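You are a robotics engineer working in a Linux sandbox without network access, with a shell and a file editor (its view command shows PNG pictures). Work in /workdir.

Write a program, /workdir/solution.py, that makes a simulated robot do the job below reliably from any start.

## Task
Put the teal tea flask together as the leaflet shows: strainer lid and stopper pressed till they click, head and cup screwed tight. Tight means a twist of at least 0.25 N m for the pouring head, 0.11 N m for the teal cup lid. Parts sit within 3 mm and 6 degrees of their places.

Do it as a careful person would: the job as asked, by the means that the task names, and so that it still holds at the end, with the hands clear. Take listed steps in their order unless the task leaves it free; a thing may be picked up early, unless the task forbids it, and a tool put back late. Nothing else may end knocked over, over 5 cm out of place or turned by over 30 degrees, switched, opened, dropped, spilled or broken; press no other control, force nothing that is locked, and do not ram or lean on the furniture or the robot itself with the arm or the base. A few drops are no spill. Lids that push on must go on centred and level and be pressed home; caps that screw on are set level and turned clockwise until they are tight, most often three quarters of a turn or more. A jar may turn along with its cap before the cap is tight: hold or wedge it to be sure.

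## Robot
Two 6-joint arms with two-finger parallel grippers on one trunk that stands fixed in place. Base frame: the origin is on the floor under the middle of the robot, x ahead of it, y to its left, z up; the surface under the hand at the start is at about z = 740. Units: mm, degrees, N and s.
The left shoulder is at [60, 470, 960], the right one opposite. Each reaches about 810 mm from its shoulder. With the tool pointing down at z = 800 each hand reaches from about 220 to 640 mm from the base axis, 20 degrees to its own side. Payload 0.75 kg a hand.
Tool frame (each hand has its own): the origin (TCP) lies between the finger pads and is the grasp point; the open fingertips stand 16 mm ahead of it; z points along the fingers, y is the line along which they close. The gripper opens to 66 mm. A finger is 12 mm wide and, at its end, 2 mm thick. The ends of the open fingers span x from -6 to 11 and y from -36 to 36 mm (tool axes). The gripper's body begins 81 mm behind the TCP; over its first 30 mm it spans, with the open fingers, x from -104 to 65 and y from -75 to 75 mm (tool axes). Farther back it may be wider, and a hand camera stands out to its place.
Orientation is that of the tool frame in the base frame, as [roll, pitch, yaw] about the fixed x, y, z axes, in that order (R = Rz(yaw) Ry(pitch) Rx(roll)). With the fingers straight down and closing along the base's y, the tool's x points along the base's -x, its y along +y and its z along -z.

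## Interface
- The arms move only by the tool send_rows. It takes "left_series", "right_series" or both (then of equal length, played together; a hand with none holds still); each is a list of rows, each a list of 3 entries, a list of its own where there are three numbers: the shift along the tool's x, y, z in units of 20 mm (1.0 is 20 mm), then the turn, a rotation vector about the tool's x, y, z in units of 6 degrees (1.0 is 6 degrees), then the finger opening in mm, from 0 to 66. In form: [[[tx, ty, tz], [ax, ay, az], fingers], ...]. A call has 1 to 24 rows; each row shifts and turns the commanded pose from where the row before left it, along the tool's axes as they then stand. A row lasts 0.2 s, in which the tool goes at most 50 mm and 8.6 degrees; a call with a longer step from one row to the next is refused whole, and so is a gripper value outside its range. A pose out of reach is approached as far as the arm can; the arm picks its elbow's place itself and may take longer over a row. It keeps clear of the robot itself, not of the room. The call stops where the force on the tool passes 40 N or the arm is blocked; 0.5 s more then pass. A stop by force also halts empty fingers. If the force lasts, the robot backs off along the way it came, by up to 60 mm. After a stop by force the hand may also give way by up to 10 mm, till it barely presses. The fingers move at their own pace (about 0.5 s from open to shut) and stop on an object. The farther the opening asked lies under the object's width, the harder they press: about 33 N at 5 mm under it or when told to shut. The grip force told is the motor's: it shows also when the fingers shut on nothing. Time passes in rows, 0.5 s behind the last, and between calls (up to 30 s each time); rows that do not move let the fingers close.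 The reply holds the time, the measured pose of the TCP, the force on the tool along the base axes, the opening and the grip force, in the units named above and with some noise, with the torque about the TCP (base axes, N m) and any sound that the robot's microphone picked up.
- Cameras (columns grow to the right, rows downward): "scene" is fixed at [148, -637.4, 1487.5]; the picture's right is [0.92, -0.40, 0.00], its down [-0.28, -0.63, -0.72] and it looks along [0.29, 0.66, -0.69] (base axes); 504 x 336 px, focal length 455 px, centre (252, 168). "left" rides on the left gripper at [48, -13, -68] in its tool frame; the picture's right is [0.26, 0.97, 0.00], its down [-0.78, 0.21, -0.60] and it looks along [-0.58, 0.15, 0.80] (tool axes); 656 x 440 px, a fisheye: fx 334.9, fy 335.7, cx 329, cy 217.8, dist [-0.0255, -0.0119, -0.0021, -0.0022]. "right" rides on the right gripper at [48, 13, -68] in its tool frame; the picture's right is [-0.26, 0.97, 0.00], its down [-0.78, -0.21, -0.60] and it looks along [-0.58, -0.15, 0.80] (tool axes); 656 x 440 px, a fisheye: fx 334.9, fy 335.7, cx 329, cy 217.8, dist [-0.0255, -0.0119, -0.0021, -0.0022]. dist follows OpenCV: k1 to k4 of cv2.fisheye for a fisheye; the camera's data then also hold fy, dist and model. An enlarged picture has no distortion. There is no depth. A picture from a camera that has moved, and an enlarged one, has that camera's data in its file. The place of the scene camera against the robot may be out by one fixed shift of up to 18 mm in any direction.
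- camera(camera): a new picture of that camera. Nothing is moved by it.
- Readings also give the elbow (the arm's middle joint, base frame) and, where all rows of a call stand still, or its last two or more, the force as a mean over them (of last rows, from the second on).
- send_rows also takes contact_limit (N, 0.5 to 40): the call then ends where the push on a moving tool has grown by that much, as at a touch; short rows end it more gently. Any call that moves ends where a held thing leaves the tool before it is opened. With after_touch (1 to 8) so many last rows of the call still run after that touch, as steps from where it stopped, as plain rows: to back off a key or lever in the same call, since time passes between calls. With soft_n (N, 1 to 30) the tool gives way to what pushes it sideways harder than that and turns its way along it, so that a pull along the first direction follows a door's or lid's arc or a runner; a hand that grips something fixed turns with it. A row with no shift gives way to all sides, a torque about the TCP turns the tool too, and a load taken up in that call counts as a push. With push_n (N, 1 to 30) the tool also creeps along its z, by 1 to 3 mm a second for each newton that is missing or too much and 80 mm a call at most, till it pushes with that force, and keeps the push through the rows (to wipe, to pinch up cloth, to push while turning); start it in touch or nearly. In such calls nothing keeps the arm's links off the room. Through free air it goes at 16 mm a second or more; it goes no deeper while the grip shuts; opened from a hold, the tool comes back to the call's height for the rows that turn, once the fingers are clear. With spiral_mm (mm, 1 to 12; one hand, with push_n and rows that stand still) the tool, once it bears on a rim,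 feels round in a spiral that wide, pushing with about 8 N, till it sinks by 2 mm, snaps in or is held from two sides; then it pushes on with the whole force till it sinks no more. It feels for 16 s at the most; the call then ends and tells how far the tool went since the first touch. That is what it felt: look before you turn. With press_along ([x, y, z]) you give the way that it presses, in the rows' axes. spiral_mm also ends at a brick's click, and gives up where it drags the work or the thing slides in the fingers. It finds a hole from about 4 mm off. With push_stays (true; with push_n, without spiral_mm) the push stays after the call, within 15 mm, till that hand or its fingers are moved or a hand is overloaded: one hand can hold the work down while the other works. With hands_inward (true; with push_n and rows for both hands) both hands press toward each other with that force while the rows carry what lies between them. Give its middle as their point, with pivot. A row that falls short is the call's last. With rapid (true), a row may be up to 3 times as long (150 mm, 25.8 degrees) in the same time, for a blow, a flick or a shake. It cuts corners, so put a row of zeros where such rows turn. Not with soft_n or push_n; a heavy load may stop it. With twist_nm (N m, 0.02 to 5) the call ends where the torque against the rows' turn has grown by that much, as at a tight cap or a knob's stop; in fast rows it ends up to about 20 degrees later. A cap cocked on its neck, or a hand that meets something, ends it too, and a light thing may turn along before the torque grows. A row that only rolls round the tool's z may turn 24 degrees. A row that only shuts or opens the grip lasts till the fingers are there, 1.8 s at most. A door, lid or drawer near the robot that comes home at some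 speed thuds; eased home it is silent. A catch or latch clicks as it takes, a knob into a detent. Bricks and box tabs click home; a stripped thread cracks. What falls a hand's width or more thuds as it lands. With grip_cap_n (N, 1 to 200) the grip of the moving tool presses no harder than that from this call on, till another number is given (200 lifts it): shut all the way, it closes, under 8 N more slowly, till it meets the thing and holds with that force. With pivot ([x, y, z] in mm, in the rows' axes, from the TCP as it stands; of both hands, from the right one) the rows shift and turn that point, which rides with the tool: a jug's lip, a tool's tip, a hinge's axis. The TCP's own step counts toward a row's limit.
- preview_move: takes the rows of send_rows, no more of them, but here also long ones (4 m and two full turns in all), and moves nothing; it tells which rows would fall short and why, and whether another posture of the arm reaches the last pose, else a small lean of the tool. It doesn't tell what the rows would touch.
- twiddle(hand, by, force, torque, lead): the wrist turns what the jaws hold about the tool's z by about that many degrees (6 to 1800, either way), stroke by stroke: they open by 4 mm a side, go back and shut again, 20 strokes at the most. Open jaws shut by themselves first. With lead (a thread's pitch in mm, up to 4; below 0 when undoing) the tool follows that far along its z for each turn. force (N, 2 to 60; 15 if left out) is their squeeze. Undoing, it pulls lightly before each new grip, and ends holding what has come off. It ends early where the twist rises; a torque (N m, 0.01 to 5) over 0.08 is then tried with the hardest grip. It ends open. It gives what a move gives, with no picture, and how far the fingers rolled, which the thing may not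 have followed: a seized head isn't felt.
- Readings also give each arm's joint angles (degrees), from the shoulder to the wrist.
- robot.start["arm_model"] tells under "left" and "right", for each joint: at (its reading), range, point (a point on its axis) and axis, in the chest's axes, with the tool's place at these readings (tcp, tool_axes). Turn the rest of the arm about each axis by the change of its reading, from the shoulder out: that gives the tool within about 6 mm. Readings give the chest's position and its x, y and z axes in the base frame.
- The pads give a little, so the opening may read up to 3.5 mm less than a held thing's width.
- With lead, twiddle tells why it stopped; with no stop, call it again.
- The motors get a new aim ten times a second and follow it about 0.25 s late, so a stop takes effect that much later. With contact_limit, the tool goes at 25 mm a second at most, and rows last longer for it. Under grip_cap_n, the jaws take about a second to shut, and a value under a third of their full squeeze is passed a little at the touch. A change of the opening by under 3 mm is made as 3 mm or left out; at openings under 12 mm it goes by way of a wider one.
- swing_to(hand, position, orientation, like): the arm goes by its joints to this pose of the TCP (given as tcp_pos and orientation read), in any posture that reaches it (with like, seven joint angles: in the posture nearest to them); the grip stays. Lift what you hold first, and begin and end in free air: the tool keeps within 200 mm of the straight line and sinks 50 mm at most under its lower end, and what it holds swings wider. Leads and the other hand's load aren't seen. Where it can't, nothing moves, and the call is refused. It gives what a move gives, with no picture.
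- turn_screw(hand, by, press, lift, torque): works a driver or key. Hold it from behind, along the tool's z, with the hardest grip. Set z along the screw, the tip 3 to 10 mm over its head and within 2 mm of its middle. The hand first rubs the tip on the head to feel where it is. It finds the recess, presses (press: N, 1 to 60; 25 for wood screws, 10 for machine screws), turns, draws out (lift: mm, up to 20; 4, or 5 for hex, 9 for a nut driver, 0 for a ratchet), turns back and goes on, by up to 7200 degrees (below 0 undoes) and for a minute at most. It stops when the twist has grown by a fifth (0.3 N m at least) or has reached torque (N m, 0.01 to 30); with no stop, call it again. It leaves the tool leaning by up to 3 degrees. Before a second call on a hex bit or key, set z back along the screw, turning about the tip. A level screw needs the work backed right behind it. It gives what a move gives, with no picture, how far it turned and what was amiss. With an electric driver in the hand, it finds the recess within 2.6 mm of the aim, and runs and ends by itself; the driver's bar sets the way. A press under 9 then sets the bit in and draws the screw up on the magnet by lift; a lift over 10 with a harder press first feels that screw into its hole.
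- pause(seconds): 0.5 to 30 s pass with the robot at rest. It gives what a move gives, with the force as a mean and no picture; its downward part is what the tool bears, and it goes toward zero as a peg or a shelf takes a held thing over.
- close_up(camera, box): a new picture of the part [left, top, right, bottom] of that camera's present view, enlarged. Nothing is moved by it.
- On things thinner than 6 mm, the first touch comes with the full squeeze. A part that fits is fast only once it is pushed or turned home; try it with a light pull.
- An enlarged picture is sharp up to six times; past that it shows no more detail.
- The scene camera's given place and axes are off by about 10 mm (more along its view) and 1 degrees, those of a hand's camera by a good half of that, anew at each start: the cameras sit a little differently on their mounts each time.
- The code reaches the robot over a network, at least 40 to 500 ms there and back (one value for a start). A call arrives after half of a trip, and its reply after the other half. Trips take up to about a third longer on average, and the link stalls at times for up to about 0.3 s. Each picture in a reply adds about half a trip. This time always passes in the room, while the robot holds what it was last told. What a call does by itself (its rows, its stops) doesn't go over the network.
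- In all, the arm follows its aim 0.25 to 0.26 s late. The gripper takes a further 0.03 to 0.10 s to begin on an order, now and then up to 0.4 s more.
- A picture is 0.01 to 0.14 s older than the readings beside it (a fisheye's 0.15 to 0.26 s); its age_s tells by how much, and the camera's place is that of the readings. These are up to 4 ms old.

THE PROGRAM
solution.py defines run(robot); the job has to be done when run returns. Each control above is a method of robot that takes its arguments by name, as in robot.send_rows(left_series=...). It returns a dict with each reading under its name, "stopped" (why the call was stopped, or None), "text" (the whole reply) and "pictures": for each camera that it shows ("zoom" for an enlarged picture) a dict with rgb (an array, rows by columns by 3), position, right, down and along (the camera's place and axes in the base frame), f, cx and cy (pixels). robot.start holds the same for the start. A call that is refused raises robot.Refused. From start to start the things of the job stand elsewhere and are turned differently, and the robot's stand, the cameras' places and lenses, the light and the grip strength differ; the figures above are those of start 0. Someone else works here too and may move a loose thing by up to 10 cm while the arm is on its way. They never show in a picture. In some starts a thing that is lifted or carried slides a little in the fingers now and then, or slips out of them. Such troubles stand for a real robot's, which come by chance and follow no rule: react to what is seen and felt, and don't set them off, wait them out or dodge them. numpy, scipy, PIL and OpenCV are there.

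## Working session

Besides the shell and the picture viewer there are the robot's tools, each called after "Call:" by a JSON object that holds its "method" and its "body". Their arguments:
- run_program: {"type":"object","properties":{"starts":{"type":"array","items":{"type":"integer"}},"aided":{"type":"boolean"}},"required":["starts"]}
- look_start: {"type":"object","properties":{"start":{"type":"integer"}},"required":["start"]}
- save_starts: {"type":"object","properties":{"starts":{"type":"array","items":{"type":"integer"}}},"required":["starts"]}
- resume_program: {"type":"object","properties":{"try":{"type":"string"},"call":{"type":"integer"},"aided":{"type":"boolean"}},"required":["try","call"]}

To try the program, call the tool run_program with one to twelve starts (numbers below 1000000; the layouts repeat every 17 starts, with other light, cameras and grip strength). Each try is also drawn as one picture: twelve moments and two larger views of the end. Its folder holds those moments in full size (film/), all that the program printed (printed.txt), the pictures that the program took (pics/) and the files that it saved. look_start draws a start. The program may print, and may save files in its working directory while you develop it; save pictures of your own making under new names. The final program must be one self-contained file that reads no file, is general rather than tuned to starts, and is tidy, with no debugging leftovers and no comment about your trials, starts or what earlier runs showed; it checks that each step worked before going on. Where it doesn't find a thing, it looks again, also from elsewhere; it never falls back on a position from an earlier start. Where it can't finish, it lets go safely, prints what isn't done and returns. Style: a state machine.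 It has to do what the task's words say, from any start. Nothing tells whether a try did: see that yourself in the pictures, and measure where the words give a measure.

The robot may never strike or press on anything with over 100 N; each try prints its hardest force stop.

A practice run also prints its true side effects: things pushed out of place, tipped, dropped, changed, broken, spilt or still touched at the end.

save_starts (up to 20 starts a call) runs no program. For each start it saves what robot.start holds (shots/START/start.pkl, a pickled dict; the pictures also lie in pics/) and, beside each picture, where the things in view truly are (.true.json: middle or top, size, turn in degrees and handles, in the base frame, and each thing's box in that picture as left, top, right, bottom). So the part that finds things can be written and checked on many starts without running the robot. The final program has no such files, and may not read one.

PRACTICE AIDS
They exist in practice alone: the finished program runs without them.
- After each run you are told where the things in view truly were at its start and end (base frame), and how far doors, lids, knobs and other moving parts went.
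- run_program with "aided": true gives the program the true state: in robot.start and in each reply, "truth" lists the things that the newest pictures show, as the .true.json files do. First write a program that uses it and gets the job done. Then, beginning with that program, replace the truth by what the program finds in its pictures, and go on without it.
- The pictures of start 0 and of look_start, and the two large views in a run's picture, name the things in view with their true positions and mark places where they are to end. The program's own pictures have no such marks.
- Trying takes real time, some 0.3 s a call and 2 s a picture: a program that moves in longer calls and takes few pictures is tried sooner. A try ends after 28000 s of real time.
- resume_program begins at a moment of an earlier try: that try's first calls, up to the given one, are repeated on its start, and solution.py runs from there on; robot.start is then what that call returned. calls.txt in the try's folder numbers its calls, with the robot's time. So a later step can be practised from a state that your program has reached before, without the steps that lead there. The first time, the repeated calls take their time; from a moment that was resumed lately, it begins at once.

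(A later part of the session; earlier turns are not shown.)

```bash
cd /workdir && cp -r src dev/src_v11; cp solution.py dev/final_v11.py; sed -n 1,560p solution.py
```

```text
"""Puts the tea flask together with two arms, guided by the two hand cameras.

Units are mm, degrees and N. Positions are in the base frame unless named otherwise.
"""
from collections import namedtuple
from contextlib import suppress
from functools import lru_cache
from itertools import product

import cv2
import numpy as np
from scipy.ndimage import gaussian_filter1d
from scipy.spatial import ConvexHull
from scipy.spatial.transform import Rotation

TABLE = 740.0
UP = np.array([0.0, 0.0, 1.0])
CIRCLE = np.array([[np.cos(a), np.sin(a), 0] for a in np.radians(np.arange(0, 360, 20))])


class Trouble(Exception):
    """A step has not worked; the state machine decides what comes next."""


class Infeasible(Trouble):
    """A move can't be made, and has not been begun."""


class Stopped(Trouble):
    """The robot has cut a move short."""


class Caught(Trouble):
    """The part in the fingers has missed its way onto the flask."""


# ---------------------------------------------------------------- kinematics

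SIGN = {"left": 1, "right": -1}
SHOULDER = {side: np.array([60.0, 470.0 * sign, 960.0]) for side, sign in SIGN.items()}
FLANGE = np.array([[0.0, 0, 1], [0, 1, 0], [-1, 0, 0]])
JOINT_LOW = np.array([-172, -101, 18, -172, -103, -172])
JOINT_HIGH = np.array([172, 69, 169, 172, 124, 172])


def unit(v):
    return v / np.linalg.norm(v, axis=-1, keepdims=True)


def turn(vector):
    return Rotation.from_rotvec(vector).as_matrix()


def spin(axis, degrees):
    """Rotation about the x (0), y (1) or z (2) axis."""
    c, s = np.cos(np.radians(degrees)), np.sin(np.radians(degrees))
    i, j = (axis + 1) % 3, (axis + 2) % 3
    matrix = np.eye(3)
    matrix[i, i], matrix[j, j], matrix[i, j], matrix[j, i] = c, c, -s, s
    return matrix


def heading(v):
    return np.degrees(np.arctan2(v[1], v[0]))


def wrap(degrees):
    return (degrees + 180) % 360 - 180


def tilt(axis):
    return float(np.degrees(np.arccos(np.clip(axis[2], -1, 1))))


def toward(axis):
    """The least rotation that takes the upright to this axis."""
    return spin(2, heading(axis)) @ spin(1, tilt(axis)) @ spin(2, -heading(axis))


def leaning(yaw, pitch):
    """Tool axes with the fingers down and then swung by pitch toward the heading yaw."""
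    return spin(2, yaw) @ spin(1, -pitch) @ np.diag([-1.0, 1, -1])


def chain(side, q):
    """The TCP, the tool's axes, and a point and the axis of each joint."""
    shoulder = SHOULDER[side]
    waist = spin(2, q[0])
    upper = waist @ spin(1, q[1])
    fore = upper @ spin(1, q[2] - 90)
    rolled = fore @ spin(0, q[3])
    hand = rolled @ spin(1, q[4])
    elbow = shoulder + upper @ [60, 0, 300]
    wrist = elbow + 300 * fore[:, 0]
    points = np.array([shoulder, shoulder, elbow, wrist, wrist, wrist])
    axes = np.array([UP, waist[:, 1], waist[:, 1], fore[:, 0], rolled[:, 1], hand[:, 0]])
    return wrist + 200 * hand[:, 0], hand @ spin(0, q[5]) @ FLANGE, points, axes


def forward(side, q):
    return chain(side, q)[:2]


def jacobian(side, q, point=None):
    """How a point that rides with the tool moves, in mm for each radian of the joints."""
    tcp, _, points, axes = chain(side, q)
    return np.cross(axes, (tcp if point is None else point) - points).T


def inverse(side, p, R, roll):
    """Joint angles with the elbow up and the forearm nearest to this roll, or None out of reach."""
    wrist = p - 200 * R[:, 2] - SHOULDER[side]
    out, distance, upper = np.hypot(*wrist[:2]), np.linalg.norm(wrist), np.hypot(60, 300)
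    cosine = (upper ** 2 + distance ** 2 - 300 ** 2) / (2 * upper * distance)
    if abs(cosine) > 1:
        return None
    rise = np.arctan2(wrist[2], out) + np.arccos(cosine)
    q0, q1 = heading(wrist), np.degrees(np.arctan2(300, 60) - rise)
    q2 = 90 - q1 - heading([out - upper * np.cos(rise), wrist[2] - upper * np.sin(rise)])
    M = (spin(2, q0) @ spin(1, q1 + q2 - 90)).T @ R @ FLANGE.T
    q3, q4, q5 = heading([-M[2, 0], M[1, 0]]), tilt(M[::-1, 0]), heading([M[0, 2], M[0, 1]])
    if abs(wrap(q3 - roll)) > 90:
        q3, q4, q5 = wrap(q3 + 180), -q4, wrap(q5 + 180)
    return np.array([q0, q1, q2, q3, q4, q5])


def lifted(side, q, rise):
    """The joint angles after the shoulder alone has lifted the TCP by about so much."""
    return q + np.array([0, np.degrees(rise / jacobian(side, q)[2, 1]), 0, 0, 0, 0])


def gravity_levers(side, q):
    """Level distance in metres by which the TCP overhangs each joint."""
    return -jacobian(side, q)[2] / 1000


# -------------------------------------------------------------------- shapes

class Shape:
    """A turned part: its outline as (radius, height) corners, and the corners that show as lines."""

    def __init__(self, outline, lines=()):
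        self.outline = np.array(outline, float)
        self.lines = lines
        self.step = np.roll(self.outline, -1, 0) - self.outline
        self.normal = unit(np.c_[self.step[:, 1], -self.step[:, 0]])
        before = np.roll(self.step, 1, 0)
        self.convex = before[:, 0] * self.step[:, 1] - before[:, 1] * self.step[:, 0] > 1e-9
        self.radius, self.height = self.outline.max(0)

    def hides(self, eye, points):
        """Which of the points lie behind the shape as seen from the eye, all in the shape's frame."""
        length = np.linalg.norm(eye - points, axis=1, keepdims=True)
        ox, oy, oz = points.T[:, :, None]
        dx, dy, dz = ((eye - points) / length).T[:, :, None]
        faces = (self.outline[:, 0] > 0) | (self.step[:, 0] != 0)
        (r0, z0), (dr, dh) = self.outline[faces].T, self.step[faces].T
        flat = np.abs(dh) < 1e-6
        with np.errstate(all="ignore"):
            t = (z0[flat] - oz) / dz
            hits = [(t, (np.hypot(ox + t * dx, oy + t * dy) - r0[flat]) / dr[flat])]
            slope = dr[~flat] / dh[~flat]
            radius = r0[~flat] + slope * (oz - z0[~flat])
            a = dx * dx + dy * dy - (slope * dz) ** 2
            b = ox * dx + oy * dy - radius * slope * dz
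            root = np.sqrt(b * b - a * (ox * ox + oy * oy - radius * radius))
            for t in ((root - b) / a, (-root - b) / a):
                hits.append((t, (oz + t * dz - z0[~flat]) / dh[~flat]))
            return np.any([((t > 0.35) & (t < length) & (u > 0) & (u < 1)).any(1) for t, u in hits], 0)

    def edges(self, eye, gap, bevels):
        """Points and tangents of the lines at which the eye would see an edge, hidden or not."""
        away, facing = max(np.hypot(*eye[:2]), 1e-6), np.arctan2(eye[1], eye[0])
        points, tangents = [], []
        for i, (r, z) in enumerate(self.outline):
            before, after, step = self.normal[i - 1], self.normal[i], self.step[i]
            if r > 0 and (self.convex[i] or i in self.lines):
                a = np.linspace(0, 2 * np.pi, int(2 * np.pi * r / gap) + 4, endpoint=False)
                sight = np.c_[away * np.cos(a - facing) - r, np.full(len(a), eye[2] - z)]
                first, second = sight @ before > 0, sight @ after > 0
                a = a[first | second if bevels or i in self.lines else first != second]
                points.append(np.c_[r * np.cos(a), r * np.sin(a), np.full(len(a), z)])
                tangents.append(np.c_[-np.sin(a), np.cos(a), 0 * a])
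            if after[0] > 0.3 and np.hypot(*step) > 2.5:
                cosine = (r - after[1] * (eye[2] - z) / after[0]) / away
                count = int(np.hypot(*step) / gap) + 1
                line = self.outline[i] + ((np.arange(count) + 0.5) / count)[:, None] * step
                for a in facing + np.arccos(cosine) * np.array([1, -1]) if abs(cosine) < 1 else ():
                    outward = np.array([np.cos(a), np.sin(a)])
                    points.append(np.c_[line[:, :1] * outward, line[:, 1]])
                    tangents.append(np.tile(unit(np.r_[step[0] * outward, step[1]]), (count, 1)))
        return np.vstack(points), np.vstack(tangents)


class Stack:
    """Shapes on one axis, each at its height, that count as one shape."""

    def __init__(self, members):
        self.members = members
        self.outline = np.vstack([shape.outline + (0, height) for shape, height in members])
        self.radius, self.height = self.outline.max(0)

    def hides(self, eye, points):
        return np.any([shape.hides(eye - height * UP, points - height * UP) for shape, height in self.members], 0)

    def edges(self, eye, gap, bevels):
        found = [(*shape.edges(eye - height * UP, gap, bevels), height) for shape, height in self.members]
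        return np.vstack([points + height * UP for points, _, height in found]), np.vstack([f[1] for f in found])


def tube(outer, inner, height, bevel, lines=()):
    return Shape([(inner + bevel, 0), (outer - bevel, 0), (outer, bevel), (outer, height - bevel),
                  (outer - bevel, height), (inner + bevel, height), (inner, height - bevel),
                  (inner, bevel)], lines)


SHAPES = {
    "flask body": Shape([(0, 0), (27.5, 0), (28.95, 1.45), (28.95, 8.75), (27.5, 10.2), (26, 10.2), (26, 98.9),
                         (24.8, 100.1), (21.2, 100.1), (21.2, 123.15), (20.3, 124.1), (18.85, 124.1),
                         (17.9, 123.15), (17.9, 10), (0, 10)], (5, 8, 12)),
    "grip sleeve": tube(29.55, 26.4, 50.1, 0.9, (3, 6)),
    "orange seal": tube(26.3, 21.9, 4.5, 0.7),
    "carry ring": tube(27.6, 21.95, 6, 0.7),
    "leaf basket": Shape([(0, 0), (16, 0), (16.75, 0.75), (16.75, 49.75), (19.8, 49.75), (20.55, 50.5),
                          (20.55, 59.1), (19.8, 59.85), (15.3, 59.85), (14.55, 59.1), (14.55, 3), (0, 3)], (9,)),
    "strainer lid": Shape([(0, 0), (13.4, 0), (13.9, 0.5), (13.9, 5.9), (19.8, 5.9), (20.55, 6.6), (20.55, 8.2),
                           (19.8, 8.95), (6.5, 8.95), (6.5, 19.95), (5.5, 20.95), (0, 20.95)], (8,)),
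    "pouring head": Shape([(21.6, 0), (28.3, 0), (29, 0.7), (29, 15.45), (28.3, 16.15), (24.95, 16.15), (24.95, 47.25),
                           (23.9, 48.25), (12, 48.25), (10.95, 47.2), (10.95, 42), (21.6, 42)], (9,)),
    "red stopper": Shape([(0, 0), (9.3, 0), (10.1, 0.8), (10.1, 6.4), (14, 6.4), (15, 7.4), (15, 17.45),
                          (14, 18.45), (0, 18.45)]),
    "cup lid": Shape([(25.5, 0), (28.55, 0), (29.05, 0.5), (29.05, 4.8), (29.05, 49), (27.05, 51), (0, 51),
                      (0, 48), (25.5, 48)], (3,)),
}


class Solid:
    """A shape at a place: the middle of its underside, and its axis."""

    def __init__(self, shape, foot, axis=UP):
        self.shape, self.foot, self.axis = shape, np.array(foot, float), unit(np.array(axis, float))
        across = unit(np.cross(self.axis, [1, 0, 0] if abs(self.axis[0]) < 0.8 else [0, 1, 0]))
        self.frame = np.c_[across, np.cross(self.axis, across), self.axis]
        self.middle = self.at(shape.height / 2)
        self.score = 0.0

    def at(self, height):
        return self.foot + self.axis * height

    def extent(self, way):
        """How far the solid reaches this way from its middle."""
        corners, along = self.shape.outline - (0, self.shape.height / 2), way @ self.axis
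        return (corners @ (np.linalg.norm(way - along * self.axis), along)).max()

    def resting(self, spot, level):
        """The same solid with its middle over this spot and its lowest point on this level."""
        return self.moved(np.r_[spot[:2], level + self.extent(-UP)] - self.middle)

    def carried(self, p, R):
        """The same solid after the frame in which it is given has gone to p, R."""
        return Solid(self.shape, p + R @ self.foot, R @ self.axis)

    def within(self, p, R):
        return self.carried(-R.T @ p, R.T)

    def moved(self, shift, lean=(0, 0)):
        axis = turn(self.frame[:, :2] @ lean) @ self.axis
        return Solid(self.shape, self.middle + shift - axis * self.shape.height / 2, axis)

    def hides(self, eye, points):
        return self.shape.hides((eye - self.foot) @ self.frame, (points - self.foot) @ self.frame)

    def contour(self, eye, gap=1.5, bevels=False):
        """Points and tangents of the edges that the eye sees."""
        eye = (eye - self.foot) @ self.frame
        points, tangents = self.shape.edges(eye, gap, bevels)
        shown = ~self.shape.hides(eye, points)
        return points[shown] @ self.frame.T + self.foot, tangents[shown] @ self.frame.T


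class Block:
    """A convex body that may stand in the way of a look."""

    def __init__(self, corners):
        self.planes = ConvexHull(corners).equations

    def hides(self, eye, points):
        start = points @ self.planes[:, :3].T + self.planes[:, 3]
        change = self.planes[:, :3] @ eye + self.planes[:, 3] - start
        with np.errstate(all="ignore"):
            t = -start / change
        enter = np.where(change < 0, t, 0).max(1).clip(0)
        return enter < np.where(change > 0, t, 1).min(1).clip(None, 1)


# -------------------------------------------------------------------- vision

MAP_BORDER = 200
FIT_STAGES = ((14, 6), (10, 4), (8, 2.5), (5, 1.5), (4, 1), (3, 0.7))    # reach and softness in pixels


class View:
    """A picture with its camera's place and axes, and the bodies that may hide things in it."""

    def __init__(self, picture, eye, axes, screens=()):
        self.picture, self.eye, self.axes, self.screens = picture, eye, axes, list(screens)
        self.f = picture["f"]
        self.image = cv2.GaussianBlur(16 * np.sqrt(picture["rgb"].astype(np.float32) + 6), (0, 0), 0.8)

    def project(self, points):
        x, y, z = ((np.atleast_2d(points) - self.eye) @ self.axes.T).T
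        lens = self.picture
        if "dist" in lens:
            r = np.hypot(x, y) + 1e-9
            angle = np.arctan2(r, z)
            scale = angle * np.polyval([*lens["dist"][::-1], 1], angle ** 2) / r
        else:
            scale = 1 / np.maximum(z, 1)
        return np.c_[lens["cx"] + self.f * scale * x, lens["cy"] + lens.get("fy", self.f) * scale * y] - 0.5

    def inside(self, pixels, margin=4):
        size = np.array(self.image.shape[1::-1])
        return ((pixels > margin) & (pixels < size - 1 - margin)).all(-1)

    def shows(self, points):
        shown = self.inside(self.project(points))
        for screen in self.screens:
            shown &= ~screen.hides(self.eye, points)
        return shown

    def sample(self, pixels, image=None):
        pixels = pixels.astype(np.float32)
        return cv2.remap(self.image if image is None else image, pixels[..., 0], pixels[..., 1],
                         cv2.INTER_LINEAR, borderMode=cv2.BORDER_REPLICATE)

    def trace(self, points, tangents):
        """Pixels of edge points, and the directions along and across the edge there."""
        pixels = self.project(points)
        along = unit(self.project(points + 0.05 * tangents) - pixels)
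        return pixels, along, np.c_[along[:, 1], -along[:, 0]]

    def edges(self, points, tangents, motions, reach):
        """Picture edges across each point: their offsets, their weights, and how motions shift the point."""
        pixels, along, across = self.trace(points, tangents)
        offsets = np.arange(-reach - 2, reach + 2.1, 0.5)
        grid = pixels[:, None] + offsets[None, :, None] * across[:, None]
        profile = sum(self.sample(grid + k * along[:, None]) for k in (-3, -1.5, 0, 1.5, 3)) / 5
        slope = 2 * np.linalg.norm(gaussian_filter1d(profile, 1.2, axis=1, order=1), axis=2)
        left, mid, right = slope[:, 3:-5], slope[:, 4:-4], slope[:, 5:-3]
        peak = (mid > left) & (mid >= right) & (mid > 1.5)
        places = offsets[4:-4] + peak * 0.25 * (left - right) / np.minimum(left - 2 * mid + right, -1e-6)
        rates = [((self.project(points + 1e-3 * m) - pixels) * across).sum(1) * 1e3 for m in motions]
        return places, peak * mid / (mid + 6), np.array(rates).T

    @lru_cache(maxsize=1)
    def edge_maps(self, shrink):
        """For twelve directions, how clearly an edge lies across that direction at each pixel."""
        small = cv2.resize(self.image, None, fx=1 / shrink, fy=1 / shrink, interpolation=cv2.INTER_AREA)
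        gx, gy = cv2.Sobel(small, cv2.CV_32F, 1, 0) / 8, cv2.Sobel(small, cv2.CV_32F, 0, 1) / 8
        size = np.sqrt((gx * gx + gy * gy).sum(2)) + 1e-3
        shares = (np.linalg.norm(gx * np.cos(a) + gy * np.sin(a), axis=2) / size
                  for a in np.arange(12, dtype=np.float32) * np.pi / 12)
        return [np.pad(cv2.GaussianBlur(s ** 6 * size / (size + 4), (0, 0), 0.8), MAP_BORDER) for s in shares]

    def colours(self, points):
        """Redness, blueness and brightness at these points, as logarithms."""
        red, green, blue = 2 * np.log(self.sample(self.project(points)[None])[0].T)
        return np.c_[red - green, blue - green, green]


def snap(places, weights, rates, width, prior, offset):
    """The small motion that lays model edges on picture edges, and the share of points that then fit."""
    motion = np.zeros(rates.shape[1])
    for _ in range(5):
        near = weights * np.exp(-0.5 * ((places - (rates @ motion)[:, None]) / width) ** 2)
        total = near.sum(1)
        trust = total / (total + 0.15) * near.max(1)
        pulled = rates.T * trust / (10 * width ** 2)
        motion = np.linalg.solve(pulled @ rates + np.diag(prior),
                                 pulled @ ((near * places).sum(1) / (total + 1e-9)) - prior * offset)
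    near = weights * np.exp(-0.5 * (places - (rates @ motion)[:, None]) ** 2)
    return motion, (near.max(1) > 0.2).mean()


def visible_contour(view, solid, gap=1.5, bevels=False):
    points, tangents = solid.contour(view.eye, gap, bevels)
    shown = view.shows(points)
    return points[shown], tangents[shown]


def search(view, solid, span, depth=0.075):
    """Slides the solid across the picture by up to span, and nearer or farther, to where it matches best."""
    points, tangents = visible_contour(view, solid, 2.5)
    if len(points) < 12:
        return solid.moved(np.zeros(3))
    pixels, _, across = view.trace(points, tangents)
    bins = np.round(np.arctan2(across[:, 1], across[:, 0]) / np.pi * 12).astype(int) % 12
    centre = view.project(solid.middle)[0]
    rates = (view.project(solid.middle + 0.1 * np.eye(3)) - centre).T * 10
    sharpness = np.linalg.norm(rates, 2)
    shrink = int(np.clip(0.7 * sharpness, 1, 4))
    maps, reach = view.edge_maps(shrink), min(int(span * sharpness / shrink) + 1, MAP_BORDER - 60)
    best = (-1, 1, np.zeros(2))
    for scale in np.arange(1 - depth, 1.001 + depth, 0.025):
        cells = np.round((centre + (pixels - centre) * scale + 0.5) / shrink - 0.5).astype(int) + MAP_BORDER
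        total = sum(maps[k][y - reach:y + reach + 1, x - reach:x + reach + 1] for (x, y), k in zip(cells, bins))
        if total.max() > best[0]:
            best = (total.max(), scale, np.array(np.unravel_index(total.argmax(), total.shape))[::-1] - reach)
    match, scale, shift = best
    ray = solid.middle - view.eye
    found = solid.moved((ray + np.linalg.pinv(rates, 1e-3) @ shift * shrink) / scale - ray)
    found.score = match / len(points)
    return found


def fit(view, solid, slack, farthest=14):
    """Lays the solid's edges on the picture's, from so many pixels off; its axis may be off by slack degrees."""
    first_axis, score, enlarged = solid.axis, 0.0, "dist" not in view.picture
    prior = np.r_[0.01, 0.01, 0.01, np.full(2, np.radians(slack) ** -2)]
    for reach, width in (stage for stage in FIT_STAGES if stage[0] <= farthest):
        points, tangents = visible_contour(view, solid, bevels=enlarged)
        if len(points) < 20:
            score = 0.0
            break
        motions = [*np.eye(3), *(np.cross(solid.frame[:, k], points - solid.middle) for k in (0, 1))]
        offset = np.r_[0, 0, 0, np.cross(first_axis, solid.axis) @ solid.frame[:, :2]]
        motion, score = snap(*view.edges(points, tangents, motions, reach), width, prior, offset)
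        solid = solid.moved(motion[:3], motion[3:])
    solid.score = score
    return solid


def locate(view, solid, span, slack):
    """The best fit of a solid that lies within span of where it is expected."""
    rough = search(view, solid, span)
    ray = rough.middle - view.eye
    guesses = [rough.moved(ray * share) for share in (-0.025, 0, 0.025)] + [search(view, solid, span, 0)]
    return max((fit(view, guess, slack) for guess in guesses), key=lambda found: found.score)

# ---------------------------------------------------------------------- arms

OPEN = 66.0
TIPS = np.array([3.3, 0.0, 16.0])       # the point between the fingertips, in the tool frame
STIFFNESS = np.array([100.0, 280, 230, 80, 100, 10])    # N m for each radian
# One finger, y counted from its gripping face: the corners of its tip, then points farther back.
FINGER = np.array([[8.0, 0, 15.95], [8.45, 1.85, 15.7], [-1.4, -0.1, 15.7], [-21.3, 5.55, -40],
                   [17.8, 22.3, -30], [17.1, 5.0, -30], [-1.4, 1.85, 15.7], [-21.3, 26, -40]])
FINGER_ROOT = np.array([[x, y, z] for x, z in ((17, -30), (23, -48), (23, -75), (-32, -75), (-21, -40))
                        for y in (8, 33)], float)


def finger_points(points, which, opening):
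    return (points + [0, opening / 2, 0]) * [1, which, 1]


def finger_edges(opening):
    """Points on the outlines of both fingers, with tangents that have the finger on one side."""
    points, tangents = [], []
    for which in (-1, 1):
        corners = finger_points(FINGER, which, opening)
        for a, b, first, last, count, way in ((0, 2, 0.1, 0.9, 14, 1), (2, 3, 0.02, 0.8, 30, 1),
                                              (1, 4, 0.03, 0.8, 26, -1)):
            line = corners[b] - corners[a]
            points.append(corners[a] + np.linspace(first, last, count)[:, None] * line)
            tangents.append(np.tile(unit(line) * way * which, (count, 1)))
    return np.vstack(points), np.vstack(tangents)


def lag(side, q, ways):
    """By how much the joints stay off their aims after moving the given ways (-1, 0 or 1)."""
    lever = gravity_levers(side, q)
    sag = np.array([0, 0.08 + 2.9 * lever[1], 0.25, 0, 0.05 + 1.7 * lever[4], 0])
    friction = np.array([0.12, 0.42 + 1.3 * lever[1], 0.3, 0.18, 0.2, 0.2])
    return sag - friction * ways


class Arm:
    """One arm with its camera. Poses are true ones: the readings less the errors learnt so far."""

    def __init__(self, robot, side):
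        self.robot, self.side = robot, side
        self.errors = np.zeros(11)      # six joint offsets, three sags, two leans of the tool
        self.mount = np.zeros(6)        # how the camera sits off its given place
        self.grip, self.ways, self.snapped = OPEN, np.zeros(6), False
        self.lens = robot.start["pictures"][side]
        self.read(robot.start)
        self.aim = self.q.copy()
        p, R = forward(side, self.q)
        self.camera_place = (self.lens["position"] - p) @ R
        self.camera_axes = Rotation.from_matrix([self.lens[k] @ R for k in ("right", "down", "along")]).as_matrix()

    def read(self, reply):
        q = np.delete(reply[self.side + "_joint angles"], 2) * self.mirror()
        rates = np.radians(jacobian(self.side, q))
        miss = reply[self.side + "_tcp_pos"] - forward(self.side, q)[0]
        self.q = q + rates.T @ np.linalg.solve(rates @ rates.T + 4 * np.eye(3), miss)
        self.width = reply[self.side + "_gripper_width"]
        self.twist = -forward(self.side, self.q)[1][:, 2] @ reply[self.side + "_torque"]
        self.snapped |= any(word in str(reply.get("heard")) for word in ("snap", "click"))

    def call(self, control, **arguments):
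        """Uses a control of the robot that moves this arm."""
        try:
            reply = control(**arguments)
        except self.robot.Refused as refusal:
            raise Infeasible(f"the {self.side} arm refused a move: {refusal}") from None
        self.read(reply)
        if reply["stopped"]:
            self.aim, self.ways = self.q.copy(), np.zeros(6)
            raise Stopped(f"the {self.side} arm was {reply['stopped']}")

    def mirror(self):
        return np.array([-SIGN[self.side], 1, 1, -SIGN[self.side], 1, -SIGN[self.side]])

    def offsets(self, q):
        offsets = self.errors[:6].copy()
        offsets[[1, 2, 4]] += self.errors[6:9] * gravity_levers(self.side, q)[[1, 2, 4]]
        return offsets

    def pose(self, q=None):
        q = self.q if q is None else q
        p, R = forward(self.side, q + self.offsets(q))
        return p, R @ turn(np.radians([*self.errors[9:], 0]))

    def solve(self, p, R, roll=0.0, margin=4):
        """The joint readings at which the tool truly has this pose, or None if they come so near their limits."""
        q = inverse(self.side, p, R @ turn(-np.radians([*self.errors[9:], 0])), roll)
        if q is None:
            return None
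        q = q - self.offsets(q)
        return q if ((q > JOINT_LOW + margin) & (q < JOINT_HIGH - margin)).all() else None

    def joints_for(self, p, R, roll=0.0):
        q = self.solve(p, R, roll, 0)
        if q is None:
            raise Infeasible(f"a pose is out of the {self.side} arm's reach")
        return q

    def over(self, p, R, height):
        """A reachable place at this height over p, drawn toward the shoulder as far as needed, or None."""
        inward = unit((SHOULDER[self.side] - p) * [1, 1, 0])
        places = (np.r_[p[:2], max(p[2], height)] + pull * inward for pull in range(0, 150, 10))
        return next((place for place in places if self.solve(place - 8 * inward, R) is not None), None)

    # moving

    def send(self, aims, rest=0, **options):
        """Plays joint aims as rows, then rests for so many rows."""
        rows = []
        for aim in aims:
            (p0, R0), (p1, R1) = forward(self.side, self.aim), forward(self.side, aim)
            angle = Rotation.from_matrix(R0.T @ R1).magnitude()
            count = int(max(np.linalg.norm(p1 - p0) / 40, np.degrees(angle) / 7.5)) + 1
            for between in np.linspace(self.aim, aim, count + 1)[1:]:
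                p1, R1 = forward(self.side, between)
                roll = Rotation.from_matrix(R0.T @ R1).as_rotvec(degrees=True)
                rows.append([(R0.T @ (p1 - p0) / 20).tolist(), (roll / 6).tolist(), self.grip])
                p0, R0 = p1, R1
            self.aim = np.array(aim)
        self.play(rows + [[[0, 0, 0], [0, 0, 0], self.grip]] * rest, **options)
```

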